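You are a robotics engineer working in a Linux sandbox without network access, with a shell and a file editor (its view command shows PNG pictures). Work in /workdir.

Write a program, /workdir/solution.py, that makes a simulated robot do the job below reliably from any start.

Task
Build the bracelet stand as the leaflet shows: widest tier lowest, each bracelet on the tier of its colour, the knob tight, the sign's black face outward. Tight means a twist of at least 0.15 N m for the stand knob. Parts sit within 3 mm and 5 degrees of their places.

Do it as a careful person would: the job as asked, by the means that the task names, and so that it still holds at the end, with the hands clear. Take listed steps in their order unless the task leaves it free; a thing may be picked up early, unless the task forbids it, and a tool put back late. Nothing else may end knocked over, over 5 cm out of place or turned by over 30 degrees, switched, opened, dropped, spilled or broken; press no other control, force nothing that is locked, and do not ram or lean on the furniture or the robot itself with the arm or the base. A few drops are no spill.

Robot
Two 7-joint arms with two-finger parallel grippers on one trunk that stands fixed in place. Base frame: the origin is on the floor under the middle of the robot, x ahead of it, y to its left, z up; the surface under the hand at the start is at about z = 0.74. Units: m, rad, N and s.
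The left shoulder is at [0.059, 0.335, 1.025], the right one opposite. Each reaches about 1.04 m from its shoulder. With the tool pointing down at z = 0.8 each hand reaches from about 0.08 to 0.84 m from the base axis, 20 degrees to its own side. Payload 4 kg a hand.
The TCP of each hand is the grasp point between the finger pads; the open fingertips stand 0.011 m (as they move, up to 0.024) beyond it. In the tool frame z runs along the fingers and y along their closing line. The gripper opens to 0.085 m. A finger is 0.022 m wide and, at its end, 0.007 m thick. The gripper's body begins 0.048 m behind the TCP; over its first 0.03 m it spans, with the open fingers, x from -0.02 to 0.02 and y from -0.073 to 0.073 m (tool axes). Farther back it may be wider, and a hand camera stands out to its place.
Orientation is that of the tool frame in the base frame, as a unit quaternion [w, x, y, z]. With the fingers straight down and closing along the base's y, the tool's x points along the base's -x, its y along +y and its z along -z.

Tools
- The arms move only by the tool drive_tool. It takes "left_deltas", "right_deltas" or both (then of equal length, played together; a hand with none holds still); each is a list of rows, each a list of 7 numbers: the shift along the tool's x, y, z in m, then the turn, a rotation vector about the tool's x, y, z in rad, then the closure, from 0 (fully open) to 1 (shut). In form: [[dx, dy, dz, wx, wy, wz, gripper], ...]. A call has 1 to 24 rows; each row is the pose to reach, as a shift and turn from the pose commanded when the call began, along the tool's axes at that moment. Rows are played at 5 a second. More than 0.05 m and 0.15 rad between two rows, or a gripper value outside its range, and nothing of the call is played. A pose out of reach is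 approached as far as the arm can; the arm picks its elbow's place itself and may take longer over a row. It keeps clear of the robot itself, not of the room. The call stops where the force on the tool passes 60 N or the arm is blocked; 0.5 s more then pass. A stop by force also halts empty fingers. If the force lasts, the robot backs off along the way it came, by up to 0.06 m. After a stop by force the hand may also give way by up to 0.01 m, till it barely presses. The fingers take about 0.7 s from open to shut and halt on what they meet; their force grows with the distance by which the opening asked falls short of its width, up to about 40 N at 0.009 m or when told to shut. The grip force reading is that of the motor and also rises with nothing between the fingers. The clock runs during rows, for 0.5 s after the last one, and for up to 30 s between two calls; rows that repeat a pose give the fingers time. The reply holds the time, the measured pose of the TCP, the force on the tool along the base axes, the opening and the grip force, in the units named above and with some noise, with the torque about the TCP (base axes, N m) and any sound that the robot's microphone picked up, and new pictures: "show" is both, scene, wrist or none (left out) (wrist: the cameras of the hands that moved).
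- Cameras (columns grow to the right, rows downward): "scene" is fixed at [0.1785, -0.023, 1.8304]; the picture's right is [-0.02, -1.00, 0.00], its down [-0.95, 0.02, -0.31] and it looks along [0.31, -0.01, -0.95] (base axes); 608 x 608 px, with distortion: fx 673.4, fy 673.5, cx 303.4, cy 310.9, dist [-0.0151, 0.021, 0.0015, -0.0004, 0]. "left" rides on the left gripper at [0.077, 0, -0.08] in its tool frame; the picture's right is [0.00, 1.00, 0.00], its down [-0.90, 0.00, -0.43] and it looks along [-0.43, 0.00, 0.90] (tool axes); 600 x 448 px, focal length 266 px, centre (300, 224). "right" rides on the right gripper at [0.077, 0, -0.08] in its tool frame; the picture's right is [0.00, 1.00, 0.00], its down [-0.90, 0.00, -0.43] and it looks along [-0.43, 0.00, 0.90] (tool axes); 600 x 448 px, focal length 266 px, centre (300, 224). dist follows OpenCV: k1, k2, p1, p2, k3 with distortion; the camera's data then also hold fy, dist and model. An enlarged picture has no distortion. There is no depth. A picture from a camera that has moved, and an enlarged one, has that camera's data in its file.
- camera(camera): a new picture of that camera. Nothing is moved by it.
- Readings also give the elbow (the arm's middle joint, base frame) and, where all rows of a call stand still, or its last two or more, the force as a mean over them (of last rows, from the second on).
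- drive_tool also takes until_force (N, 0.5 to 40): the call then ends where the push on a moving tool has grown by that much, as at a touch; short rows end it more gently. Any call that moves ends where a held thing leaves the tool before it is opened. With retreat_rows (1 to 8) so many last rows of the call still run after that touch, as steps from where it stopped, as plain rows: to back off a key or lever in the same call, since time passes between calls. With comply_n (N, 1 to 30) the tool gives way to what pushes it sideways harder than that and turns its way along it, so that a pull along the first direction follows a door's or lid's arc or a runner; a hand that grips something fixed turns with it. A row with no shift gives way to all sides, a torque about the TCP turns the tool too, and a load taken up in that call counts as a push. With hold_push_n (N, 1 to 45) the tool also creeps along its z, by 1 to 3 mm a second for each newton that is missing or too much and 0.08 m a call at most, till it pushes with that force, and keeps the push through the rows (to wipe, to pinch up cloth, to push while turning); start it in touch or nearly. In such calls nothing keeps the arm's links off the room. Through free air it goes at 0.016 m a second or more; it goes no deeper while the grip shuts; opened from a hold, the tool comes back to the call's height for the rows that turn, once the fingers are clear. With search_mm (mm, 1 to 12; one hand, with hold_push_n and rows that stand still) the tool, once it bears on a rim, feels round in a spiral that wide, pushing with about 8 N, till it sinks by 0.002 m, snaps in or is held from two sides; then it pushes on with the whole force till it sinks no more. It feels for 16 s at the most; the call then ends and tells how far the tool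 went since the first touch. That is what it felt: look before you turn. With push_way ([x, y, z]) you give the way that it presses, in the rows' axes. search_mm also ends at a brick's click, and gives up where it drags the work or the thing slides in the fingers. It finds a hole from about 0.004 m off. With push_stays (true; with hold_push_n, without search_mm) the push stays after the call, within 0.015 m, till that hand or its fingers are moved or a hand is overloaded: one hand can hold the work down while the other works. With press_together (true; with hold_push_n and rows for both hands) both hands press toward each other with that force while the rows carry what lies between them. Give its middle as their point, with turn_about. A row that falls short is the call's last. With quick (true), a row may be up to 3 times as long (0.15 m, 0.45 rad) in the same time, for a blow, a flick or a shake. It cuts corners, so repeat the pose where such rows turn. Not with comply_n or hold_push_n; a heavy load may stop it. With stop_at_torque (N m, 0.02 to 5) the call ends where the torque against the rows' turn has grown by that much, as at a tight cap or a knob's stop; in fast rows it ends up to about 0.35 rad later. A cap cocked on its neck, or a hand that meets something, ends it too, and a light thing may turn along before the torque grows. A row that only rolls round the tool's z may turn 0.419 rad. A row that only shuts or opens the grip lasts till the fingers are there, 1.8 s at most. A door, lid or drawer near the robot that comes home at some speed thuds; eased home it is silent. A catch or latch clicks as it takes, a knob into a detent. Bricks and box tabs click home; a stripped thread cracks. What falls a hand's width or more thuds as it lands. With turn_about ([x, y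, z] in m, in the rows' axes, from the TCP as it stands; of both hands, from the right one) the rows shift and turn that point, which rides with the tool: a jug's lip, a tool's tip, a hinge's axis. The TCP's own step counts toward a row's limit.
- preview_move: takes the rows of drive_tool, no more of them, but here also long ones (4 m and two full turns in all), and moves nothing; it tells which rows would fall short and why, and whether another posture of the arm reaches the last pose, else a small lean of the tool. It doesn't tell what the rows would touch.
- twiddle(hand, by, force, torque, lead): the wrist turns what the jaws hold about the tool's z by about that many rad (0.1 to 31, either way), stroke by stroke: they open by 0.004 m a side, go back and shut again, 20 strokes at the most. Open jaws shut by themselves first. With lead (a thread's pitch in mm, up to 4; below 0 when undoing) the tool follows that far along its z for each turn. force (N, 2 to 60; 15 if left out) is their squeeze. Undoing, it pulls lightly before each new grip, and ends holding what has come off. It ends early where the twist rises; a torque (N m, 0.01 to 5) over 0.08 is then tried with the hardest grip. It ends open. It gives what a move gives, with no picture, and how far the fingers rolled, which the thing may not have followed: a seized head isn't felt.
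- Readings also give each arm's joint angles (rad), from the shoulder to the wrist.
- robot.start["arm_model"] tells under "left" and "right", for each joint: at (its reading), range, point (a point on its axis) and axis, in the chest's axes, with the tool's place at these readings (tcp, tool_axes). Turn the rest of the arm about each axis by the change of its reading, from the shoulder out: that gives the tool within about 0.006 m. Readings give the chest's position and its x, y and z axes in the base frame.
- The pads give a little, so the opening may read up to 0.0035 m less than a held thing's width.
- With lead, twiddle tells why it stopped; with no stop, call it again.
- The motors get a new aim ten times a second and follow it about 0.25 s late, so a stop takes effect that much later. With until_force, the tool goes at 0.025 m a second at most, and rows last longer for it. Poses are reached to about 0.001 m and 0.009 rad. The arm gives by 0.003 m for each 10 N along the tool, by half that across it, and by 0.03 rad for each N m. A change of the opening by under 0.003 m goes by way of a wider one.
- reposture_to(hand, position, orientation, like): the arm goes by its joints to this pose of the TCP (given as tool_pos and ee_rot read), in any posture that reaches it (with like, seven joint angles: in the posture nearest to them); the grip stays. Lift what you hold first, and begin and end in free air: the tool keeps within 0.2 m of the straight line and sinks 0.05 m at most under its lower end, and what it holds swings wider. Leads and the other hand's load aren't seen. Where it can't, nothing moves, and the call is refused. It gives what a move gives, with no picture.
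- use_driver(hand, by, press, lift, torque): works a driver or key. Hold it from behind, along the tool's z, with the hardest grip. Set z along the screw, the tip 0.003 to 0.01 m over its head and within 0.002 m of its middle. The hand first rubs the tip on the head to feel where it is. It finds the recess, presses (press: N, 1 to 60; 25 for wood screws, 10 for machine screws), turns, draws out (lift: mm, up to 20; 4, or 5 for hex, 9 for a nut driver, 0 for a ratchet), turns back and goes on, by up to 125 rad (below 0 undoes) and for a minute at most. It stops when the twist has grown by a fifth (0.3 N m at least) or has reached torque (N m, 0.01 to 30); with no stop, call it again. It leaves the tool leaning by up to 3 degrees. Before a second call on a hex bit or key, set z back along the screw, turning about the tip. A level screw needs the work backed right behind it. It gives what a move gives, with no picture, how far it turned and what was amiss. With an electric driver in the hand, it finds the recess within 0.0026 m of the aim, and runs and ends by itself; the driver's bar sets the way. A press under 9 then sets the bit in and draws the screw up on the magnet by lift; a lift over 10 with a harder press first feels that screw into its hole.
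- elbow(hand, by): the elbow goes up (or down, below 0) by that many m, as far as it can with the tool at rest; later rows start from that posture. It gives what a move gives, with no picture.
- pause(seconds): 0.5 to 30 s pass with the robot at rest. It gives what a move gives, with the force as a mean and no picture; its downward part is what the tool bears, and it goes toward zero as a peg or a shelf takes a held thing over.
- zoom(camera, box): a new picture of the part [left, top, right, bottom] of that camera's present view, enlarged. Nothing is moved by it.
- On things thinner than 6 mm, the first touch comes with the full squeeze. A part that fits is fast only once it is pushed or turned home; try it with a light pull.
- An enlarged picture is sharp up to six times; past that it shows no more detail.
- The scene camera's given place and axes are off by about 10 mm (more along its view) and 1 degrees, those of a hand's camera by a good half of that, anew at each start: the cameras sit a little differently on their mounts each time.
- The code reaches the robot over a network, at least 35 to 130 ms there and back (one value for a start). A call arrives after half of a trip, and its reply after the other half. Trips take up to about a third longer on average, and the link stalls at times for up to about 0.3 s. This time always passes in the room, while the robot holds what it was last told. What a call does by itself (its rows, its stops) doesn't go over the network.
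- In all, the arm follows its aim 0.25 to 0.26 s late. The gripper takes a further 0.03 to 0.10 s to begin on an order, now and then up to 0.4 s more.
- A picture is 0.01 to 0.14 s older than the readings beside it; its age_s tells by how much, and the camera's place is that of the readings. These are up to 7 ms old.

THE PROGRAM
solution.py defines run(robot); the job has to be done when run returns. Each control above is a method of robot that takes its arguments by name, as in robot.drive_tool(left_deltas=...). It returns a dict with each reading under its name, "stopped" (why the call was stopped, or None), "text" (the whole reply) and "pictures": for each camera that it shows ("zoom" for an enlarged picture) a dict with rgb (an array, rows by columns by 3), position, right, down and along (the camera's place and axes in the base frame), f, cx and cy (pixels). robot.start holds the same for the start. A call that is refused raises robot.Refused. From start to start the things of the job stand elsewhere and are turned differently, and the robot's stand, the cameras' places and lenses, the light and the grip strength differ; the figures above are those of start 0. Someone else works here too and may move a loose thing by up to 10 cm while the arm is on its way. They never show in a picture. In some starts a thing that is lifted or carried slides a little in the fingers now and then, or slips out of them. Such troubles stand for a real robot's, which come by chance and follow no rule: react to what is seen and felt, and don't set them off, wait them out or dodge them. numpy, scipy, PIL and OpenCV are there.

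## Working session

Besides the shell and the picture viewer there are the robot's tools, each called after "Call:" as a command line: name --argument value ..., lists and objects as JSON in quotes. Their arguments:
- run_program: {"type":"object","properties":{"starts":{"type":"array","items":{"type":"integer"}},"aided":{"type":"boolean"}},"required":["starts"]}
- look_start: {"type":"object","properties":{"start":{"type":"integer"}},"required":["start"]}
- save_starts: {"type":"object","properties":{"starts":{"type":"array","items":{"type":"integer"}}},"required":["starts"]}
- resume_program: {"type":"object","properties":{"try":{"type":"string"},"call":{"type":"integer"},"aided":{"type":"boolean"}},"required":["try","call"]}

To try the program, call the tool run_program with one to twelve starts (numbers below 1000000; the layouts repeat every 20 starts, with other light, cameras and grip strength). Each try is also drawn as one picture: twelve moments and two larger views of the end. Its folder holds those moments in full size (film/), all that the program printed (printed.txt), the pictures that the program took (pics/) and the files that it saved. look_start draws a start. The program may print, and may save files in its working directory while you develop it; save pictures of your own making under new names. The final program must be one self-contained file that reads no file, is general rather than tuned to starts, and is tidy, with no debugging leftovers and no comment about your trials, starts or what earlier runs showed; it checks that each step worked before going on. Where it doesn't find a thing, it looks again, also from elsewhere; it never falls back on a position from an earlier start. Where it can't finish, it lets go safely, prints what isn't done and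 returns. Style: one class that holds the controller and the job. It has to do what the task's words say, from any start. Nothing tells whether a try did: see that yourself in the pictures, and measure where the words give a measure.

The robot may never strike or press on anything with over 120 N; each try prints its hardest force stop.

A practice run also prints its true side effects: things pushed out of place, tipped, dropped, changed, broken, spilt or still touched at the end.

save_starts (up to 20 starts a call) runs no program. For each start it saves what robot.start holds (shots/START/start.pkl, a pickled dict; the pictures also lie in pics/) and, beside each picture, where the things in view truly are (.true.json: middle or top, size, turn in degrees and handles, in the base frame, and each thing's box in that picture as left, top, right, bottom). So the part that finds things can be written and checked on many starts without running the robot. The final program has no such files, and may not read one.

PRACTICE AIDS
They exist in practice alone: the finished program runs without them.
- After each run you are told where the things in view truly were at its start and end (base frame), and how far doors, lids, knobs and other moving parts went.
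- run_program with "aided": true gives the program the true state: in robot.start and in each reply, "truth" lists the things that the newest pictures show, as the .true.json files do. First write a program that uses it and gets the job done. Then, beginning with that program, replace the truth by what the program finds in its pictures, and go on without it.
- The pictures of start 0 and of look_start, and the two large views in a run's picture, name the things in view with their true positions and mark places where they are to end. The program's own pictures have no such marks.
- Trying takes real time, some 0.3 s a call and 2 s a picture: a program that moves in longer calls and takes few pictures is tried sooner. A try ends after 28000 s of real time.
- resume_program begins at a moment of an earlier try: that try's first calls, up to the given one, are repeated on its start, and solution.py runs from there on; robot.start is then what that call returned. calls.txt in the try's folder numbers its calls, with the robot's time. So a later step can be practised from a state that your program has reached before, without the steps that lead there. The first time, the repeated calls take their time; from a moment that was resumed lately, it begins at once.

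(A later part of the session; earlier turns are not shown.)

```bash
cd /workdir && cat src/50*.py; cat src/90_dev.py
```

```text
# ---------------------------------------------------------------- reach and clearance

SIDE = {"left": 1, "right": -1}
UPPER_ARM, FOREARM, WRIST_TO_TCP = 0.4208, 0.3144, 0.3095
ELBOW_SWIVEL = 20 * DEG
REST_JOINTS = [-1.4, 0.3, -1.1, 1.6, 0.3, 1.4, 1.9]
TRUNK_CLOUD = np.mgrid[-0.1:0.15:0.003, -0.45:0.45:0.003, 0.9:1].reshape(3, -1).T
MAP_CELL, MAP_CORNER, MAP_SHAPE = 3 * MM, np.array([-0.2, -1.0]), (480, 660)
ROW_SHIFT, ROW_TURN, ROWS_A_CALL = 0.044, 0.12, 18


def unit(vectors):
    return vectors / np.maximum(np.linalg.norm(vectors, axis=-1, keepdims=True), 1e-9)


def dot(first, second):
    return (first * second).sum(-1)


def shoulder_of(hand):
    return np.array([0.06, 0.335 * SIDE[hand], 1.025])


def rest_pose(hand):
    return pose((0.33, 0.55 * SIDE[hand], 1.1), attitude(SIDE[hand] * np.pi / 2))


def posture(hand, tools):
    """The elbow-up postures for these tool poses; strain is 0 at ease and 1 at a joint's limit."""
    shoulder, along = shoulder_of(hand), tools[..., :3, 2]
    wrist = tools[..., :3, 3] - WRIST_TO_TCP * along
    stretch = np.linalg.norm(wrist - shoulder, axis=-1)
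    ray = unit(wrist - shoulder)
    leftward = unit(np.cross(UP, ray))
    swivel = (ELBOW_SWIVEL * SIDE[hand] - 0.9 * dot(along, leftward))[..., None]
    out = np.cos(swivel) * np.cross(ray, leftward) + np.sin(swivel) * leftward
    foot = (UPPER_ARM ** 2 - FOREARM ** 2 + stretch ** 2) / (2 * stretch)
    elbow = shoulder + ray * foot[..., None] + out * np.sqrt(np.maximum(UPPER_ARM ** 2 - foot ** 2, 0))[..., None]
    forearm = unit(wrist - elbow)
    elbow_axis, bent = np.cross(out, ray), np.cross(forearm, along)
    hinge = unit(bent * np.sign(dot(bent, elbow_axis))[..., None] + 0.3 * elbow_axis)
    twist = np.arccos(np.clip(dot(hinge, elbow_axis), -1, 1))
    bend = np.arccos(np.clip(dot(forearm, along), -1, 1))
    roll = np.arctan2(dot(hinge, tools[..., :3, 0]), -dot(hinge, tools[..., :3, 1]))
    limits = ((stretch, 0.66, 0.722), (stretch, 0.36, 0.27), (twist, 0.8, 1.2), (bend, 1.7, 1.98),
              (np.abs(roll), 2.2, 2.9))
    strain = np.max([(value - easy) / (limit - easy) for value, easy, limit in limits], 0).clip(0)
    return Record(effort=2 * strain ** 2 + 20 * (strain > 1), roll=roll, elbow=elbow, wrist=wrist)


def map_cells(points):
    cells = np.clip(((points[..., :2] - MAP_CORNER) / MAP_CELL).astype(int), 0, np.array(MAP_SHAPE) - 1)
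    return cells[..., 0], cells[..., 1]


def height_map(points):
    heights = np.zeros(MAP_SHAPE, np.float32)
    points = points[np.argsort(points[:, 2])]
    heights[map_cells(points)] = points[:, 2]
    return heights


def widened(heights, margin):
    size = 2 * round(margin / MAP_CELL) + 1
    return cv2.dilate(heights, cv2.getStructuringElement(cv2.MORPH_ELLIPSE, (size, size))) + min(margin, 0.015)


def rise_needed(heights, hand, body, tool):
    """How far the tool has to rise for the hand's body and the forearm to be over the heights."""
    arm = posture(hand, tool)
    points = np.vstack([place(tool, body), np.linspace(arm.wrist, arm.elbow, 30) - 0.07 * UP])
    return (heights[map_cells(points)] - points[:, 2]).max()


def crowding(heights, body):
    """A function that gives the cost of a tool pose: the nearer to things, the more."""
    maps = [(widened(heights, margin * MM), cost) for margin, cost in ((21, 0), (12, 0.5), (6, 2), (3, 5))]
    return lambda hand, tool: next((cost for wide, cost in maps if rise_needed(wide, hand, body, tool) <= 0), 30)


def cheapest(costs, more_cost):
    """The index with the least cost, where the slow more_cost(*index) is added only as far as needed."""
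    best = (np.inf, None)
    for flat in np.argsort(costs, axis=None)[:400]:
        index = np.unravel_index(flat, costs.shape)
        if costs[index] >= best[0]:
            break
        best = min(best, (costs[index] + more_cost(*index), index), key=lambda pair: pair[0])
    return best[1]


def swing(hand, start, goal, angle, ease, leaning):
    """Poses from start to goal round the shoulder, yawing by angle.

    An ease under 1 changes the reach early. leaning is the share of the way in which the tool
    gives up its first tilt, and that in which it takes on its last.
    """
    centre = shoulder_of(hand) * [1, 1, 0]
    (x0, y0, z0), (x1, y1, z1) = start[:3, 3] - centre, goal[:3, 3] - centre
    first, last = (turn_vector(attitude(tool_yaw(tool)).T @ tool[:3, :3]) for tool in (start, goal))
    count = int(max(apart(start, goal) / 0.035, np.hypot(angle, np.linalg.norm(last - first)) / 0.11)) + 2
    path = []
    for share in np.linspace(0, 1, count):
        eased = share ** ease if ease >= 1 else 1 - (1 - share) ** (1 / ease)
        radius = np.interp(eased, (0, 1), (np.hypot(x0, y0), np.hypot(x1, y1)))
        bearing = np.interp(share, (0, 1), (np.arctan2(y0, x0), np.arctan2(y1, x1)))
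        position = centre + [radius * np.cos(bearing), radius * np.sin(bearing), z0 + (z1 - z0) * share]
        tilt = first * ramp(share, leaning, 0) + last * ramp(share, 1 - leaning, 1)
        path.append(pose(position, attitude(tool_yaw(start) + angle * share) @ turn(tilt)))
    path = np.array(path)
    arm = posture(hand, path[1:-1]).wrist - shoulder_of(hand)
    stretch = np.linalg.norm(arm, axis=1, keepdims=True)
    path[1:-1, :2, 3] += unit(arm[:, :2]) * (np.clip(stretch, 0.31, 0.7) - stretch)
    return path


def route(hand, start, goal, body, heights):
    """The easiest way from start to goal that keeps the body over the heights."""
    short = wrapped(tool_yaw(goal) - tool_yaw(start))
    options = []
    for angle in (short, short - np.copysign(2 * np.pi, short)):
        for ease, leaning in ((1, 1), (0.4, 1), (2.5, 1), (1, 0.3), (0.4, 0.3), (2.5, 0.3)):
            path = swing(hand, start, goal, angle, ease, leaning)
            needed = path[:, 2, 3] + [max(rise_needed(heights, hand, body, tool), 0) for tool in path]
            rows = np.arange(len(path))
            path[:, 2, 3] = (needed - 0.035 * np.maximum(np.abs(rows - rows[:, None]) - 1, 0)).max(1)
            cost = posture(hand, path).effort.max() + 0.02 * len(path) + 3 * (path[:, 2, 3].max() - 1) + 0.1 * (ease != 1)
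            options.append((cost, list(path)))
            if posture(hand, path).effort.max() < 1:
                break
    path = min(options, key=lambda option: option[0])[1]
    # A pose is repeated where the way bends, since the arm follows late and would cut the corner.
    if apart(start, path[0]) > 0.005:
        path.insert(0, path[0])
    return path + [path[-1]] * int(apart(goal, path[-1]) > 0.005) + [goal]


def in_rows(poses):
    """The poses after the first, with as many between them as the limits of a row ask for."""
    rows = []
    for first, second in zip(poses, poses[1:]):
        step = difference(first, second)
        count = int(max(np.linalg.norm(step[:3]) / ROW_SHIFT, np.linalg.norm(step[3:]) / ROW_TURN)) + 1
        rows += [nudged(first, step * (i + 1) / count) for i in range(count)]
    return rows


def grasp_at(point, rotation, width):
    """The tool pose whose pads hold this point near their tips."""
    return pose(point - rotation[:, 2] * (fingertip(width) - 7 * MM), rotation)


def grasps_of(part):
    """The tool poses that hold a part, in its own frame, and what each costs."""
    options = []
    if part.kind == "sign":
        for side in (-1, 1):
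            for lean in (45, 50, 55, 60, 65):
                grasp = grasp_at(np.array([0, 20 * side, 36]) * MM, attitude(side * np.pi / 2, -lean * DEG), part.width)
                options.append((grasp, 0.01 * lean))
    else:
        for yaw in np.arange(0, 360, 10) * DEG:
            off_knot = abs(np.sin(yaw)) if part.kind == "bracelet" else 0
            for tilt in np.array((0, -12, 12, -24, 24)) * DEG:
                height = part.floor + 7 * MM * np.cos(tilt) + 9 * MM * abs(np.sin(tilt))
                if off_knot < 0.8:
                    options.append((grasp_at(UP * height, attitude(yaw, tilt), part.width),
                                    (20 if part.kind == "knob" else 6) * tilt ** 2 + 0.5 * off_knot))
    return tuple(np.array(column) for column in zip(*options))


def aimed(spot, yaw, tilt, distance, right=0.0, down=0.0):
    """The tool pose whose camera sees a spot from this distance, off its axis by these slopes."""
    rotation = attitude(yaw, tilt)
    ray = unit(CAMERA_AXIS + [0, right, 0] + down * np.cross(CAMERA_AXIS, [0, 1, 0]))
    return pose(spot - rotation @ (CAMERA_PLACE + distance * ray), rotation)


def viewpoints(part):
    """Tool poses from which a part on the table can be measured, and what each costs."""
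    tilts = {"tier": (17, 5), "sign": (20, 0, -20, -40)}.get(part.kind, (-17, -5))
    spot, near = place(part.pose, part.cloud.mean(0)), 0.21 if part.kind == "tier" else 0.19
    options = []
    for yaw in np.arange(0, 360, 15) * DEG:
        for rank, tilt in enumerate(tilts):
            for distance, cost in ((near, 0), (0.3, 1.5)):
                tool = aimed(spot, yaw, tilt * DEG, distance)
                facing = unit(place(inverse(part.pose) @ tool, CAMERA_PLACE))[0]
                options.append((tool, cost + (2 * ramp(facing, -0.3, 0.1) if part.kind == "sign" else rank)))
    return tuple(np.array(column) for column in zip(*options))


def vantage(part, tools, rise=0.07):
    """From where a hand that holds a part for these placing poses sees the stand past it."""
    result = np.array(tools)
    across, along = result[..., :3, 0], result[..., :3, 2]
    if part.kind == "sign":
        result[..., 2, 3] += part.entry + rise
    else:
        back = (part.entry + rise + CAMERA_PLACE[0] * across[..., 2:]) / along[..., 2:]
        result[..., :3, 3] += back * along - CAMERA_PLACE[0] * across
    return result




# ================================================================ development hooks
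import pickle, time, functools, os, traceback
DEV = Record(truth={}, calls=0, log=[], fits=[], builder=None, depth=0, pic=0)
TN = lambda p: {'base': 'stand base', 'knob': 'stand knob', 'sign': 'size sign', 'sign holder': 'size sign', 'leaflet': 'bracelet stand leaflet'}.get(p.name, p.name.replace(' bracelet', ' sample bracelet'))
def truepose(p):
    t = DEV.truth.get(TN(p))
    if t is None: return None
    y = np.radians(t['yaw']); c = np.array([*t['centre'][:2], t['foot_top_z'][0]])
    if p.kind in ('base', 'sign', 'holder', 'leaflet'): y += np.pi / 2
    T = upright(c, y)
    off = {'base': (0.019, 0, 0), 'bracelet': (-0.0022, 0, 0.002), 'leaflet': (-0.0965, 0, 0), 'holder': (0, 0, -0.004)}.get(p.kind, (0, 0, 0))
    return T @ pose(off)
def r1(v, k=1): return '[' + ' '.join('%.*f' % (k, x) for x in np.ravel(v)) + ']'
def err(p, frame):
    T = truepose(p)
    if T is None or frame is None: return ''
    return 'err%s yaw%+.1f tilt %.0f/%s' % (r1((frame - T)[:3, 3] * 1e3), np.degrees(wrapped(yaw_of(frame) - yaw_of(T), 2 * np.pi / p.repeats)), np.degrees(lean_of(frame)), DEV.truth[TN(p)]['tilt'])
def say(*a):
    with open('dev.txt', 'a') as f: print('%4d %6.1f' % (DEV.calls, DEV.builder.readings.get('clock', 0)), *a, file=f)
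def take_truth(r):
    t = r.get('truth') or []
    for x in (t if isinstance(t, list) else t.get('things', [])): DEV.truth[x['name']] = x
_call = StandBuilder.call
def call(self, control, **a):
    t0 = time.time()
    try: r = _call(self, control, **a)
    except RuntimeError as e: say('REFUSED', e); raise
    DEV.calls += 1; take_truth(r)
    if r.get('pictures'): DEV.pic = DEV.calls
    DEV.log.append(dict(n=DEV.calls, control=control, args=a, real=time.time() - t0, reply={k: v for k, v in r.items() if k != 'pictures'}))
    more = extra(r)
    if control not in ('camera', 'zoom') and more and not ('changed by as much' in more and '|' not in more): say('  ', control, 'says:', more[:300])
    return r
StandBuilder.call = call
_make_view = make_view
def make_view(*a, **k):
    v = _make_view(*a, **k); v.n = DEV.pic; return v
_fit = fit
def fit(view, part, start, free, reach, pivot=None):
    found, share = _fit(view, part, start, free, reach, pivot)
    say('   fit', part.name, 'pic', view.n, 'share %.2f' % share, 'moved', r1((found - start)[:3, 3] * 1e3), err(part, found))
    DEV.fits.append(dict(n=view.n, part=part.name, view={k: v for k, v in vars(view).items() if k not in ('rgb', 'channels')}, start=start, free=free, reach=reach, pivot=pivot, found=found, share=share, truth=truepose(part), t=DEV.truth.get(TN(part))))
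    return found, share
_adjust = adjust_camera
def adjust_camera(sightings, spots, loose, spread):
    step, moved, errors = _adjust(sightings, spots, loose, spread)
    say('   adjust', r1(step[:3] * 1e3, 2), r1(np.degrees(step[3:]), 2), 'z %.4f' % moved[0, 2], 'px', r1(errors, 2))
    return step, moved, errors
def traced(name, after=None):
    inner = getattr(StandBuilder, name)
    def outer(self, *a, **k):
        try: r = inner(self, *a, **k)
        except RuntimeError as e:
            if not getattr(e, 'said', 0): say('!!', name, e); e.said = 1
            raise
        if after: say(name, after(self, r, *a))
        return r
    setattr(StandBuilder, name, outer)
def state(s, h): return '%s %s w%.1f F%s' % (h, r1(s.tool(h)[:3, 3] * 1e3), s.width(h) * 1e3, r1(s.readings[h + '_force']))
def surveyed(s, r):
    bad = [(t.name, None if t.pose is None else int(apart(t.pose, truepose(t)) * 1e3)) for t in s.things if t.pose is None or (truepose(t) is not None and t.kind != 'leaflet' and apart(t.pose, truepose(t)) > 0.006)]
    return 'off: %s clutter %d' % (bad, len(s.clutter))
traced('survey', surveyed)
traced('plan', lambda s, r, p, hands: '%s: %s yaw %.0f lean %.0f seat %.0f' % (p.name, r[0], np.degrees(tool_yaw(p.pose @ r[1])), 180 - np.degrees(lean_of(r[1])), np.degrees(yaw_of(r[2]))))
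traced('measure', lambda s, r, h, p, g: p.name + ' ' + err(p, p.pose))
traced('settle', lambda s, r, h, g, tol, pt=(0, 0, 0): 'left %s %.2f deg' % (r1(place(s.tool(h) - g, pt) * 1e3), np.degrees(np.linalg.norm(difference(s.tool(h), g)[3:]))))
traced('touch_down', lambda s, r, h, g, d, pt: 'sank %.1f off %s' % (r * 1e3, r1(place(s.tool(h) - g, pt)[:2] * 1e3)))
traced('slot_in', lambda s, r, h, g, d: '%s off %s' % (r, r1((s.tool(h) - g)[:3, 3] * 1e3)))
traced('creep', lambda s, r, h, *a: '%s %s' % (r, state(s, h)))
traced('grip', lambda s, r, h, o: state(s, h) + ' gf %.0f' % s.readings[h + '_gripper_force'])
traced('measure_held', lambda s, r, h, v: 'local %s lean %.1f' % (r1(s.held.local[:3, 3] * 1e3), np.degrees(lean_of(s.held.part.pose))))
for name in ('set_down', 'work_in'): traced(name, lambda s, r, h, p, g: '%s off %s' % (r, r1((s.tool(h) - g)[:3, 3] * 1e3)))
traced('start_thread', lambda s, r, h, g: '%s off %s' % (r, r1((s.tool(h) - g)[:3, 3] * 1e3)))
def inspected(s, r, h, p, seat, g):
    T, B = truepose(p), truepose(s.base); o = difference(s.base.pose @ seat, p.pose)
    seen = '== %s %s %.2f seen %s %s' % (p.name, r < 0.7, r, r1(o[:3] * 1e3), r1(np.degrees(o[3:])))
    if T is None or B is None: return seen
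    d = inverse(B @ seat) @ T
    return '%s TRUE off seat %s yaw %.0f tilt %s; base %s' % (seen, r1(d[:3, 3] * 1e3), np.degrees(wrapped(yaw_of(d), 2 * np.pi / p.repeats)), DEV.truth[TN(p)]['tilt'], r1(B[:2, 3] * 1e3, 0))
traced('inspect', inspected)
for name in ('play', 'insert', 'tighten', 'look_around', 'measure_stand', 'move', 'pick', 'calibrate', 'mount_part', 'travel', 'put_back', 'handle'): traced(name)
_mount = StandBuilder.mount_part
def mount_part(self, part):
    if part.mounted: return
    pickle.dump(dict(calls=DEV.calls, vars={k: v for k, v in vars(self).items() if k != 'robot'}, start=self.robot.start), open('state_%d.pkl' % DEV.calls, 'wb')) if DEV_STATES else None
    say('==== begin', part.name, 'cpu %.0f real %.0f' % (time.process_time(), time.time() - DEV.t0))
    return _mount(self, part)
StandBuilder.mount_part = mount_part
class Proxy:
    def __init__(s, robot, start): s._r, s.start = robot, start
    def __getattr__(s, k): return getattr(s._r, k)
def restore(robot, path):
    S = pickle.load(open(path, 'rb')); b = StandBuilder(Proxy(robot, S['start'])); V = S['vars']
    for k in ('commanded', 'opening', 'mount', 'table_z', 'doubt', 'clutter', 'readings'): setattr(b, k, V[k])
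    old = {t.name: t for t in V['things']}
    for t in b.things:
        if t.name in old: t.pose, t.mounted = old[t.name].pose, old[t.name].mounted
    for t in b.steps:
        if t.mounted: b.base.dots = masked(b.base.dots, place(t.seat, t.dots.points))
    DEV.calls = S['calls']; b.prepare = lambda: None
    return b
def truth_now(b, *parts):
    b.call('camera', camera='scene')
    say('   truth', *['%s %s yaw %s tilt %s;' % (p.name, DEV.truth[TN(p)]['centre'], DEV.truth[TN(p)]['yaw'], DEV.truth[TN(p)]['tilt']) for p in parts])
def extra(r): return ' | '.join(l for l in r['text'].split('\n') if not l.startswith(('left_', 'right_', 'chest', 'clock', 'left joints', 'right joints')))
def run(robot):
    global ATTEMPTS
    DEV.t0 = time.time(); b = DEV.builder = restore(robot, DEV_RESUME) if DEV_RESUME else StandBuilder(robot); take_truth(robot.start)
    ATTEMPTS = DEV_ATTEMPTS or ATTEMPTS
    try: experiment(b)
    except Exception: traceback.print_exc()
    finally:
        say('end cpu %.0f real %.0f' % (time.process_time(), time.time() - DEV.t0))
        pickle.dump(dict(log=DEV.log, fits=DEV.fits), open('log.pkl', 'wb'))
def experiment(b): b.build()
DEV_ATTEMPTS, DEV_STATES, DEV_RESUME = 5, True, None
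```

```bash
cd /workdir && sed -n 1,310p src/60_job.py
```

```text
# ---------------------------------------------------------------- the job

TABLE_MIDDLE = np.array([0.52, -0.03])
FOUND = 0.4                               # the least score of a find that counts
ATTEMPTS = 8
HOVER = 0.045
KNOB_RANGE = 0.4                          # from the base; a brass nut that lies farther off is no part of the stand
KNOB_TORQUE, KNOB_PITCH = 0.25, 1.25      # N m, mm
KNOB_START_TURN = 1.5
PEG_PLAY = 2 * DEG                        # how far a tier turns either way on its peg
SIGN_TILT = 8 * DEG
# Where the knob's hole is felt for, round the middle of the stud.
FEELERS = [np.zeros(3)] + [turn(UP * angle * DEG)[0] * radius * MM for first, radius in ((0, 1.5), (30, 2.8))
                           for angle in first + np.array((0, 180, 60, 240, 120, 300))]
# Yaw and tilt in degrees, distance, and the slopes at which a tier is off the camera's axis.
CALIBRATION_VIEWS = ((0, -25, 0.3, 0.6, 0.1), (0, 0, 0.2, -0.6, -0.25), (60, 20, 0.3, -0.6, -0.25),
                     (120, -25, 0.3, -0.6, 0.1), (120, 20, 0.22, 0.6, -0.4), (180, -25, 0.2, 0, -0.1),
                     (180, 20, 0.25, -0.6, -0.4))


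def freedom(x, y, z, lean=0.0, yaw=0.0):
    """How far a part may be from where it is thought to be, from mm and degrees."""
    return np.array([x * MM, y * MM, z * MM, lean * DEG, lean * DEG, yaw * DEG])


class StandBuilder:
    """The controller of both arms, what is known of the table, and the steps of the job.

    A step that finds something amiss raises RuntimeError, and the part is begun anew.
    """

    def __init__(self, robot):
        self.robot, self.readings = robot, dict(robot.start)
        self.commanded = {hand: self.tool(hand) for hand in HANDS}
        self.opening = dict.fromkeys(HANDS, FULL_OPENING)
        self.mount = {camera: inverse(self.carrier(camera)) @ picture_frame(picture)
                      for camera, picture in robot.start["pictures"].items()}
        self.table_z, self.doubt, self.clutter, self.held = 0.74, 0.04, np.zeros((0, 3)), None
        self.failures, self.chance = dict.fromkeys(HANDS, 0), np.random.default_rng(0)
        self.base, self.holder, self.leaflet = make_base(), make_holder(), make_leaflet()
        self.disc, self.knob, self.sign = make_disc(), make_knob(), make_sign()
        self.tiers, self.bracelets = ([make(level) for level in range(5)] for make in (make_tier, make_bracelet))
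        self.steps = [part for pair in zip(self.tiers, self.bracelets) for part in pair]
        self.steps += [self.disc, self.knob, self.sign]
        self.things = [self.leaflet, self.base, self.holder, self.sign, *self.tiers, self.disc, *self.bracelets, self.knob]

    # ------------------------------------------------------------ moving

    def call(self, control, **arguments):
        try:
            reply = getattr(self.robot, control)(**arguments)
        except self.robot.Refused as refusal:
            raise RuntimeError(f"{control} was refused ({refusal})") from refusal
        self.readings.update(reply)
        return reply

    def tool(self, hand):
        w, x, y, z = self.readings[f"{hand}_ee_rot"]
        return pose(self.readings[f"{hand}_tool_pos"], Rotation.from_quat([x, y, z, w]).as_matrix())

    def width(self, hand):
        return self.readings[f"{hand}_grip_width"]

    def above(self, hand, goal):
        return self.tool(hand)[2, 3] - goal[2, 3]

    def play(self, hand, poses, **options):
        """Drives through these poses; gives why the hand stopped short, or None."""
        rows = in_rows([self.commanded[hand], *poses])
        closure, pressing = float(1 - self.opening[hand] / FULL_OPENING), "hold_push_n" in options
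        if pressing:
            options["push_way"] = (-self.tool(hand)[2, :3]).tolist()
        while rows:
            batch = rows[:ROWS_A_CALL]
            deltas = [[*difference(self.commanded[hand], row).tolist(), closure] for row in batch]
            stopped = self.call("drive_tool", **{f"{hand}_deltas": deltas}, **options)["stopped"]
            off = np.linalg.norm(difference(self.tool(hand), batch[-1]).reshape(2, 3), axis=1)
            self.commanded[hand] = self.tool(hand) if stopped or pressing or any(off > (4.5 * MM, 0.04)) else batch[-1]
            if self.held:
                self.follow(hand)
            if stopped:
                return stopped
            rows = in_rows([self.commanded[hand], *rows[ROWS_A_CALL:]])
        return None

    def follow(self, hand):
        """Keeps up the pose of the held part, as long as the fingers have it."""
        if self.width(hand) < 0.95 * self.held.width - 3.5 * MM:
            self.held.part.pose, self.held = None, None
            raise RuntimeError("it slipped out of the fingers")
        self.held.part.pose = self.tool(hand) @ self.held.local

    def move(self, hand, *poses):
        """Drives through free air."""
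        stopped = self.play(hand, poses)
        if stopped or np.abs(difference(self.tool(hand), poses[-1]) * np.repeat((1, 0.2), 3)).max() > 0.02:
            raise RuntimeError(f"the {hand} hand fell short ({stopped})")

    def rise(self, hand, height):
        self.move(hand, shifted(self.commanded[hand], UP * height))

    def creep(self, hand, goal, force, row):
        """Goes to a pose in short rows, or till it touches; tells whether it touched."""
        start = self.commanded[hand]
        steps = np.linspace(0, difference(start, goal), int(apart(start, goal) / row) + 2)[1:]
        return bool(self.play(hand, [nudged(start, step) for step in steps], until_force=force))

    def lower(self, hand, depth, force, row=4 * MM):
        return self.creep(hand, shifted(self.commanded[hand], -UP * depth), force, row)

    def spin(self, hand, centre, angle, row, **options):
        """Turns the tool about the upright through centre."""
        angles = np.linspace(0, angle, int(abs(angle) / row) + 2)[1:]
        start = shifted(self.commanded[hand], -centre)
        return self.play(hand, [upright(centre, a) @ start for a in angles], **options)

    def settle(self, hand, goal, tolerance, point=(0, 0, 0)):
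        """Takes out what the arm's friction leaves between the tool and its goal, as it shows at a point of the tool."""
        for _ in range(8):
            error, off = difference(self.tool(hand), goal), place(goal - self.tool(hand), point)
            if np.hypot(*off[:2]) < tolerance and abs(off[2]) < 2 * MM and np.linalg.norm(error[3:]) < 0.012:
                break
            self.move(hand, *[nudged(self.commanded[hand], error)] * 2)

    def touch_down(self, hand, start, depth, point):
        """Goes exactly to start, and from there down by depth or till it touches; gives how far it sank."""
        self.move(hand, shifted(self.commanded[hand], UP * max(-self.above(hand, start), 0)), start)
        self.settle(hand, start, 0.4 * MM, point)
        self.lower(hand, depth, 3, 1.2 * MM)
        return -self.above(hand, start)

    def grip(self, hand, opening):
        self.opening[hand] = np.clip(opening, 0, FULL_OPENING)
        self.play(hand, [self.commanded[hand]])

    def heights(self, *without):
        clouds = [place(thing.pose, thing.cloud) for thing in self.things if thing.pose is not None and thing not in without]
        heights = height_map(np.vstack([TRUNK_CLOUD, self.clutter, *clouds]))
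        return widened(heights, self.doubt) if self.doubt else heights

    def travel(self, hand, goal):
        """Goes to a pose over whatever stands in the way."""
        body, carried = hand_cloud(self.opening[hand]), []
        if self.held:
            body, carried = np.vstack([body, place(self.held.local, self.held.part.cloud)]), [self.held.part]
        heights = widened(np.maximum(self.heights(*carried), self.table_z + 0.02), 0.027)
        self.move(hand, *route(hand, self.commanded[hand], goal, body, heights))

    def park(self, hand):
        """Goes up, and from there to the posture in which the scene camera sees past the arm."""
        goal, here = rest_pose(hand), self.commanded[hand]
        if apart(here, goal) > 0:
            self.play(hand, [shifted(here, UP * max(goal[2, 3] - here[2, 3], 0))])
            x, y, z, w = Rotation.from_matrix(goal[:3, :3]).as_quat().tolist()
            self.call("reposture_to", hand=hand, position=goal[:3, 3].tolist(), orientation=[w, x, y, z], like=REST_JOINTS)
            self.commanded[hand], self.opening[hand] = goal, FULL_OPENING

    def stand_back(self):
        """Frees the hands and takes them clear of the table."""
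        if self.held:
            self.put_back(self.held.hand, self.held.part)
        for hand in HANDS:
            self.park(hand)

    # ------------------------------------------------------------ seeing

    def carrier(self, camera):
        return self.tool(camera) if camera in HANDS else np.eye(4)

    def look(self, camera):
        self.call("pause", seconds=0.5)
        return make_view(self.call("camera", camera=camera)["pictures"][camera], self.carrier(camera) @ self.mount[camera])

    def closer(self, hand, view, part):
        """An enlarged picture of a part, from where the hand has just taken this view."""
        spot, size = place(part.pose, part.cloud.mean(0)), np.array(view.rgb.shape[1::-1])
        radius = (1.25 * np.abs(part.cloud[:, :2]).max() + 0.008) * pixels_per_metre(view, spot)
        half = size / size[1] * np.clip(radius, size[1] / 12, size[1] / 2)
        middle = np.clip(project(view, spot), half, size - half)
        window = np.round([*(middle - half), *(middle + half)]).astype(int).tolist()
        return self.past(make_view(self.call("zoom", camera=hand, box=window)["pictures"]["zoom"], view.camera), hand, part)

    def past(self, view, hand, target):
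        """The view, told of the fingers and the things that may hide the target."""
        near = [thing for thing in self.things if thing.name != target.name and thing.pose is not None
                and apart(thing.pose, target.pose) < 0.3 and thing.pose[2, 3] + thing.cloud[:, 2].max() > target.pose[2, 3] + 0.012]
        return changed(view, covers=[(finger_solids(self.width(hand)), self.tool(hand))]
                       + [(thing.solids, thing.pose) for thing in near])

    def survey(self):
        """Finds the loose things in the scene camera's picture; one that doesn't show keeps its place."""
        top = top_view(self.look("scene"), np.r_[TABLE_MIDDLE, self.table_z + 0.012], 0.66, self.table_z)
        for thing in self.things:
            if thing is not self.sign and not thing.mounted:
                self.find_on_table(top, thing)
            hide(top, [(shown.solids, shown.pose) for shown in (self.stand() if thing is self.base else [thing])
                       if shown.pose is not None])
        self.clutter = top.points[cv2.erode(top.maps["clutter"] * top.seen, np.ones((3, 3))) > 0.5] + UP * 0.006
        return top.view

    def find_on_table(self, top, thing):
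        """Seeks a thing at and near its last place or, if it has none, wherever it may be."""
        if thing.pose is not None:
            searches = [(thing.pose, 0.01), (thing.pose, 0.13, 2)]
        elif thing is self.leaflet:
            searches = [(pose((0.72, 0, self.table_z)), 0.3, 0.5)]
        elif thing is self.knob:
            searches = [] if self.base.pose is None else [(pose(self.base.pose[:3, 3]), KNOB_RANGE, 2)]
        else:
            searches = [(pose((*TABLE_MIDDLE, self.table_z)), 0.6, 0.5)]
        for search in searches:
            score, found = find(top, thing, *search)
            if score >= FOUND:
                if thing.pose is None or apart(found, thing.pose) > 5 * MM:
                    self.relocate(thing, found)
                break
        if self.sign.pose is None and self.holder.pose is not None:
            self.sign.pose = self.holder.pose @ SIGN_IN_HOLDER

    def stand(self):
        return [self.base] + [part for part in self.steps if part.mounted]

    def relocate(self, thing, frame):
        """Gives a thing its pose; what is mounted goes along with the base."""
        for part in self.stand()[1:] if thing is self.base else []:
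            part.pose = frame @ inverse(thing.pose) @ part.pose
        thing.pose = frame

    def look_around(self, thing):
        """Seeks a thing that the scene camera doesn't show with the hands' cameras, all over the table."""
        for hand in HANDS:
            for x, y in ((0.38, 0.3), (0.62, 0.3), (0.62, 0.04), (0.38, 0.04)):
                if thing.pose is None:
                    self.travel(hand, aimed(np.array([x, y * SIDE[hand], self.table_z]), SIDE[hand] * np.pi / 2, -15 * DEG, 0.42))
                    covers = [(other.solids, other.pose) for other in self.things if other.pose is not None]
                    view = changed(self.look(hand), covers=covers + [(finger_solids(self.width(hand)), self.tool(hand))])
                    self.find_on_table(top_view(view, np.r_[TABLE_MIDDLE, self.table_z + 0.012], 0.66, self.table_z), thing)
            self.park(hand)
        if thing.pose is None and thing in self.steps:
            thing.pose = self.base.pose @ thing.seat      # the place left to look at: it may have dropped on the stand
        if thing.pose is None:
            raise RuntimeError(f"the {thing.name} is nowhere to be seen")

    def search(self, view, part, free):
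        """Fits a part in a hand's view, at its supposed pose or where its colours show near that: (pose, share)."""
        top = top_view(view, part.pose[:3, 3] + UP * 0.01, 0.25, self.table_z)
        starts = (find(top, part, part.pose, 0.115, 2)[1], part.pose)
        return max((fit(view, part, start, free, 6 * MM) for start in starts), key=lambda result: result[1])

    def calibrate(self, hand):
        """Corrects the pose of a hand's camera from views of the tiers; gives those that it measured."""
        self.survey()
        tiers = [tier for tier in self.tiers if tier.pose is not None]
        if not tiers:
            raise RuntimeError("no tier shows")
        sets = np.array([[[aimed(tier.pose[:3, 3], first + SIDE[hand] * yaw * DEG, tilt * DEG, *aim)
                           for yaw, tilt, *aim in CALIBRATION_VIEWS] for first in np.arange(0, 360, 20) * DEG] for tier in tiers])
        crowd = crowding(self.heights(), hand_cloud(FULL_OPENING))
        best = cheapest(posture(hand, sets).effort.sum(-1), lambda *index: sum(crowd(hand, tool) for tool in sets[index]))
        sightings, felt = [], UP * FELT * MM
        for tool in sets[best]:
            self.travel(hand, tool)
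            wide = self.look(hand)
            for index, tier in enumerate(tiers):
                if not in_picture(wide, project(wide, tier.pose[:3, 3]), 0) or apart(wide.camera, tier.pose) > 0.42:
                    continue
                found, share = self.search(self.past(wide, hand, tier), tier, freedom(20, 20, 10))
                if share > 0.7:
                    sightings.append((wide, index, project(wide, found[:3, 3] + felt)))
                    tier.pose = pose((*found[:2, 3], self.table_z))
        self.park(hand)
        if len(sightings) < 6:
            raise RuntimeError("it saw too few tiers")
        spots = np.array([(*tier.pose[:2, 3], self.table_z) + felt for tier in tiers])
        step, spots, errors = adjust_camera(sightings, spots, (0.05, 2 * MM if hand == HANDS[0] else 0.3 * MM), (4 * MM, 0.6 * DEG))
        if errors.max() > 3:
            raise RuntimeError("its views of the tiers disagree")
        self.mount[hand] = nudged(self.mount[hand], step)
        self.table_z = spots[0, 2] - felt[2]
        return [(tiers[index], spots[index]) for index in {index for _, index, _ in sightings}]

    def calibrate_scene(self, measured):
        """Corrects the scene camera's pose by tiers whose felts' middles are known."""
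        self.forget()
        view = self.survey()
        sightings = [(view, index, project(view, tier.pose[:3, 3] + UP * FELT * MM))
                     for index, (tier, _) in enumerate(measured) if tier.pose is not None]
        step = adjust_camera(sightings, np.array([spot for _, spot in measured]), (MM, 0.1 * MM), (0.015, DEG))[0]
        self.mount["scene"], self.doubt = nudged(self.mount["scene"], step), 0
        self.forget()

    def forget(self):
        for thing in self.things:
            thing.pose = None

    def viewpoint(self, hand, part, grasp):
        """A tool pose near this grasp with a clear view of the part; other ones come up after failures."""
        tools, costs = viewpoints(part)
        arm = posture(hand, tools)
        costs += arm.effort + 0.2 * np.abs(arm.roll - posture(hand, grasp).roll)
        costs += self.failures[hand] * self.chance.random(len(costs))
        sight = CAMERA_PLACE + np.outer(np.arange(0, 0.13, 0.005), CAMERA_AXIS)
        crowd = crowding(self.heights(), np.vstack([hand_cloud(self.opening[hand]), sight]))
        return tools[cheapest(costs, lambda i: crowd(hand, tools[i]))]

    def measure(self, hand, part, grasp):
        """Looks at a part from near its grasp, and takes its pose from that."""
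        self.travel(hand, self.viewpoint(hand, part, grasp))
        wide = self.look(hand)
        free = freedom(10, 10, 0.3, 0, 6 * (part is self.sign))
```

```bash
cd /workdir && sed -n 311,600p src/60_job.py
```

```text
        rough, _ = self.search(self.past(wide, hand, part), part, free)
        view = self.closer(hand, wide, changed(part, pose=rough))
        found, share = fit(view, part, rough, free, 4 * MM)
        angle = {"tier": label_turn, "bracelet": knot_turn}.get(part.kind, lambda *_: 0)(view, part, found)
        if share < part.least_share or angle is None:
            raise RuntimeError("it can't be measured where it was seen")
        part.pose = found @ upright((0, 0, 0), angle)

    def measure_stand(self, hand, view, part):
        """Takes the stand's pose from its base, and from the topmost part that this one goes on."""
        guide = [self.base, *(other for other in (*self.tiers, self.disc) if other.mounted and part is not self.sign)][-1]
        frame, share = fit(self.past(view, hand, self.base), self.base, self.base.pose, freedom(6, 6, 0.5, 0, 4), 6 * MM)
        if guide is not self.base:
            start = (frame if share > self.base.least_share else self.base.pose) @ guide.seat
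            found, share = fit(self.past(view, hand, guide), guide, start, freedom(6, 6, 0.3), 4 * MM)
            frame = found @ inverse(guide.seat)
        if share < guide.least_share:
            raise RuntimeError("the stand isn't where it was")
        self.relocate(self.base, frame)

    def measure_held(self, hand, view):
        """Takes the pose of the held part in the hand from the picture; of the knob it shows too little for more than a check."""
        part, tool = self.held.part, self.tool(hand)
        view = changed(view, covers=[(finger_solids(self.width(hand)), tool)])
        found, share = fit(view, part, part.pose, np.array([6 * MM, MM, 4 * MM, 0.3 * DEG, 4 * DEG, 0]), 5 * MM, tool)
        if share < part.least_share or (part is self.knob and apart(found, part.pose) > 3 * MM):
            raise RuntimeError("it doesn't sit in the fingers as it should")
        if part is not self.knob:
            part.pose, self.held.local = found, inverse(tool) @ found

    # ------------------------------------------------------------ taking a part

    def plan(self, part, hands):
        """The best hand, grasp (in the part's frame) and seat (in the base's) for taking a part to its place."""
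        grasps, grasp_costs = grasps_of(part)
        angles = np.arange(0, 360, 15)
        seats = np.array(turned(part.seat, angles))
        seat_costs = np.where(angles % (360 / part.repeats) == 0, 0, 8 if part.kind == "bracelet" else np.inf)
        takes, puts = part.pose @ grasps, self.base.pose @ seats[None] @ grasps[:, None]
        body = hand_cloud(self.room_for(part))
        stand = [self.base] if part is self.sign else self.stand()
        under = [self.holder] * (part is self.sign) + stand * int(part.pose[2, 3] > self.table_z + 0.008)
        crowd_take, crowd_put = (crowding(self.heights(part, *others), body) for others in (under, stand))
        costs = []
        for hand in hands:
            take, put, over = (posture(hand, tools) for tools in (takes[:, None], puts, vantage(part, puts)))
            rolls = np.abs(take.roll - put.roll) + np.abs(take.roll - posture(hand, self.commanded[hand]).roll)
            threading = np.maximum(KNOB_START_TURN - put.roll - 2.5, 0) * (part is self.knob)
            costs.append(take.effort + put.effort + over.effort + 0.1 * rolls + 3 * threading
                         + grasp_costs[:, None] + seat_costs + self.failures[hand])
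        side, grasp, seat = cheapest(np.array(costs), lambda i, j, k: crowd_take(hands[i], takes[j]) + crowd_put(hands[i], puts[j, k]))
        return hands[side], grasps[grasp], seats[seat]

    def room_for(self, part):
        return min(part.width + (10 if part is self.sign else 20) * MM, FULL_OPENING)

    def pick(self, hand, part, grasp):
        """Grips a measured part, after a look at whether it is still there."""
        goal = part.pose @ grasp
        self.opening[hand] = self.room_for(part)
        self.travel(hand, shifted(goal, UP * HOVER))
        found, share = fit(self.past(self.look(hand), hand, part), part, part.pose, freedom(5, 5, 0.3), 3 * MM)
        if share < 0.3 or apart(found, part.pose) > 3.5 * MM:
            raise RuntimeError("it has been moved")
        near = shifted(goal, UP * 0.022)
        self.move(hand, near)
        self.settle(hand, near, np.clip((self.opening[hand] - part.width) / 8, 0.6 * MM, 1.5 * MM))
        if self.lower(hand, self.above(hand, goal), 8):
            raise RuntimeError("the fingers met something on their way down")
        self.grip(hand, part.width - 16 * MM)
        if abs(self.width(hand) - part.width + 1.5 * MM) > (7 if part.kind == "bracelet" else 3) * MM:
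            self.let_go(hand, part)
            raise RuntimeError("the fingers didn't close on it")
        local = inverse(self.tool(hand)) @ part.pose
        local[1, 3] = 0
        self.held = Record(hand=hand, part=part, local=local, origin=part.pose, width=self.width(hand))

    def let_go(self, hand, part):
        self.held = None
        self.grip(hand, self.room_for(part))
        self.rise(hand, HOVER + part.entry / 2)

    def put_back(self, hand, part):
        origin = self.held.origin
        goal = origin @ inverse(self.held.local)
        self.travel(hand, shifted(goal, UP * 0.025))
        if not (part is self.sign and self.slot_in(hand, goal, HOLDER_DEPTH * MM)):
            self.lower(hand, 0.04, 5)
        self.let_go(hand, part)
        part.pose = origin

    # ------------------------------------------------------------ setting a part in its place

    def placing(self, seat):
        """The tool pose that has the held part on this seat."""
        return self.base.pose @ seat @ inverse(self.held.local)

    def set_down(self, hand, part, goal):
        """From over its goal, lowers a held tier, disc or bracelet; tells whether it got there."""
        near = shifted(goal, UP * (6 * MM if part.kind == "bracelet" else part.entry + 3.5 * MM))
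        if not self.lower(hand, self.commanded[hand][2, 3] - near[2, 3], 5):
            self.settle(hand, near, 0.8 * MM)
            self.lower(hand, self.above(hand, goal) + 6 * MM, 5, 2.5 * MM)
        if part.kind == "bracelet":
            return self.above(hand, goal) < 5 * MM
        return self.above(hand, goal) < 3 * MM or self.work_in(hand, part, goal)

    def work_in(self, hand, part, goal):
        """Presses on a part that has stopped on its peg or stud, and turns it to and fro till it sinks."""
        for angle in (7, -14, 7):
            self.spin(hand, part.pose[:3, 3], angle * DEG, DEG, hold_push_n=12, stop_at_torque=0.15)
            if self.above(hand, goal) < part.entry - 4 * MM:
                break
        else:
            self.play(hand, [self.commanded[hand]] * 3, hold_push_n=10, search_mm=4)
        self.lower(hand, part.entry + 5 * MM, 5, 2.5 * MM)
        return self.above(hand, goal) < 3 * MM

    def start_thread(self, hand, goal):
        """Feels for where the knob sinks deeper than with its rim on the stud, and gives it a first turn there."""
        over, hole = shifted(goal, UP * (self.knob.entry + 3.5 * MM)), self.held.local[:3, 3]
        on_rim = self.touch_down(hand, shifted(over, over[:3, 1] * 5.5 * MM), 0.012, hole)
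        if not any(self.touch_down(hand, shifted(over, off), 0.012, hole) > on_rim + 1.7 * MM for off in FEELERS):
            return False
        self.held = None
        self.spin(hand, self.knob.pose[:3, 3], -KNOB_START_TURN, 0.115, hold_push_n=6)
        self.lower(hand, 4 * MM, 3, 2 * MM)
        return True

    def square_up(self, hand):
        """Stands the sign on the base in front of the slot and grips it anew, so that it is level at a known height."""
        spot = pose(np.array([SLOT_X - 10, 0, BASE_TOP]) * MM)
        held, goal = self.held, self.placing(spot)
        self.move(hand, shifted(goal, UP * 0.035))
        self.lower(hand, 0.045, 3, 2 * MM)
        self.held = None
        self.grip(hand, 11 * MM)
        self.move(hand, shifted(self.commanded[hand], -UP * self.above(hand, goal)))
        self.grip(hand, 0)
        standing = self.tool(hand) @ held.local
        level = upright((*standing[:2, 3], (self.base.pose @ spot)[2, 3]), yaw_of(standing))
        self.held = changed(held, local=inverse(self.tool(hand)) @ level)

    def slot_in(self, hand, goal, depth):
        """Dips the sign's near corner into a slot, draws it to the slot's end, and levels the sign as it goes down."""
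        home = goal @ self.held.local
        outward = home[:3, 1] * np.sign((goal - home)[:3, 3] @ home[:3, 1])
        corner = home[:3, 3] + outward * SIGN_LENGTH * MM / 2
        tilted = pose(corner, turn(np.cross(UP, outward) * SIGN_TILT)) @ shifted(goal, -corner)
        starts = [shifted(tilted, UP * (depth + 4 * MM) + (across * home[:3, 0] - inward * outward) * MM)
                  for inward in (7, 16) for across in (0, 0.5, -0.5, 1, -1, 1.5, -1.5)]
        if not any(self.touch_down(hand, start, 9 * MM, place(inverse(goal), corner)) > 6.5 * MM for start in starts):
            return False
        self.creep(hand, shifted(self.commanded[hand], outward * 0.021), 2.5, 0.6 * MM)
        off = (self.tool(hand) - tilted)[:3, 3] * (1, 1, 0) + outward * 0.8 * MM
        self.creep(hand, shifted(goal, off - UP * 2 * MM), 5, 1.2 * MM)
        return self.above(hand, goal) < 2 * MM

    def insert(self, hand, part, seat):
        """Brings the held part to its seat, measuring both just before; the knob only onto its thread."""
        for _ in range(4):
            self.lower(hand, -0.025, 20)
            self.travel(hand, vantage(part, self.placing(seat)))
            view = self.look(hand)
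            if part is self.sign:
                self.measure_stand(hand, view, part)
                self.square_up(hand)
                self.measure_stand(hand, self.look(hand), part)
                self.rise(hand, 6 * MM)
                done = self.slot_in(hand, self.placing(seat), part.entry)
            else:
                self.measure_held(hand, view)
                self.measure_stand(hand, view, part)
                goal = self.placing(seat)
                self.move(hand, shifted(goal, UP * (part.entry + 0.018)))
                done = self.start_thread(hand, goal) if part is self.knob else self.set_down(hand, part, goal)
            if done:
                return
            self.rise(hand, part.entry)
        raise RuntimeError("it won't go into its place")

    def tighten(self, hand):
        """Screws the knob down and takes out the twist that this leaves between the tiers; tells whether it is tight."""
        self.held, self.knob.pose = None, self.base.pose @ self.knob.seat
        self.grip(hand, self.knob.width + 12 * MM)
        pads = self.knob.pose[:3, 3] + UP * 17 * MM
        self.settle(hand, grasp_at(pads, attitude(tool_yaw(self.tool(hand))), self.knob.width), 0.8 * MM)
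        for _ in range(5):
            stopped = self.call("twiddle", hand=hand, by=31, lead=KNOB_PITCH, torque=KNOB_TORQUE)["stopped"]
            self.commanded[hand] = self.tool(hand)
            if stopped:
                break
        if "twist" not in (stopped or ""):
            return False
        self.grip(hand, self.knob.width - 6 * MM)
        for plays in (9, -7, 5, -3, 1):
            self.spin(hand, self.tool(hand)[:3, 3], plays * PEG_PLAY, 2 * DEG, stop_at_torque=0.1)
        return True

    def inspect(self, hand, part, seat, grasp):
        """Measures a part that has been let go; gives how far it is off its seat, as a share of what is allowed."""
        if part is self.sign:
            part.pose = self.base.pose @ seat
        if part.kind in ("bracelet", "sign"):
            self.travel(hand, self.viewpoint(hand, part, part.pose @ grasp))
        elif part is not self.knob:
            self.travel(hand, vantage(part, part.pose @ grasp))
        view = self.look(hand)
        if part is self.sign:
            self.measure_stand(hand, view, part)
            part.pose = self.base.pose @ seat
        view = self.past(view, hand, part) if part.kind in ("tier", "disc") else self.closer(hand, view, part)
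        free = {"sign": (0.5, 1, 6, 3), "knob": (1.5, 1.5, 5), "bracelet": (5, 5, 1, 1)}.get(part.kind, (5, 5, 5, 3))
        found, share = fit(view, part, part.pose, freedom(*free), 5 * MM)
        if share < part.least_share:
            raise RuntimeError("it doesn't show in its place")
        angle = knot_turn(view, part, found, 30 * DEG) if part.kind == "bracelet" else None
        part.pose = found @ upright((0, 0, 0), angle or 0)
        off = difference(self.base.pose @ seat, part.pose)
        return max(np.hypot(*off[:2]) / (3 * MM), abs(off[2]) / (3.5 * MM), 0 if angle is None else abs(off[5]) / (5 * DEG))

    def correct(self, hand, bracelet, seat, grasp):
        """Sets a bracelet that lies a little off its seat right."""
        self.pick(hand, bracelet, grasp)
        self.move(hand, shifted(self.tool(hand), UP * 8 * MM), shifted(self.placing(seat), UP * 8 * MM))
        self.set_down(hand, bracelet, self.placing(seat))
        self.let_go(hand, bracelet)

    def handle(self, hand, part, grasp):
        """Takes a part to its place with this hand, and checks that it sits there."""
        self.measure(hand, part, part.pose @ grasp)
        _, grasp, seat = self.plan(part, [hand])
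        self.pick(hand, part, grasp)
        if part is not self.knob or apart(part.pose, self.base.pose @ seat) > part.entry:
            self.insert(hand, part, seat)
        loose = part is self.knob and not self.tighten(hand)
        self.let_go(hand, part)
        off = self.inspect(hand, part, seat, grasp)
        for _ in range(3):
            if part.kind == "bracelet" and off > 0.7:
                self.correct(hand, part, seat, grasp)
                off = self.inspect(hand, part, seat, grasp)
        if loose or off > 1:
            raise RuntimeError("it isn't tight" if loose else "it sits off its place")
        part.mounted = True
        self.base.dots = masked(self.base.dots, place(seat, part.dots.points))

    def mount_part(self, part):
        self.survey()
        for thing in (self.leaflet, self.base, self.holder, part):
            if thing.pose is None:
                self.look_around(thing)
        hand, grasp, _ = self.plan(part, HANDS)
        try:
            self.handle(hand, part, grasp)
        except RuntimeError:
            self.failures[hand] += 1
            if sum(self.failures.values()) % 3 == 0:
                part.pose = None
            raise
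        self.failures = dict.fromkeys(HANDS, 0)

    def retried(self, name, step, *arguments):
        for _ in range(ATTEMPTS):
            try:
                self.stand_back()
                return step(*arguments)
            except RuntimeError as trouble:
                print(f"{name}: {trouble}")
        raise RuntimeError(f"gave up on the {name}")

    def prepare(self):
        self.calibrate_scene([tier for hand in HANDS for tier in self.retried(f"{hand} camera", self.calibrate, hand)])

    def build(self):
        try:
            self.prepare()
            for part in self.steps:
                self.retried(part.name, self.mount_part, part)
            print("The stand is built.")
        except RuntimeError as trouble:
            print(f"Stopped: {trouble}. Not done:", ", ".join(part.name for part in self.steps if not part.mounted))
        with suppress(RuntimeError):
            self.stand_back()


def run(robot):
    StandBuilder(robot).build()
```

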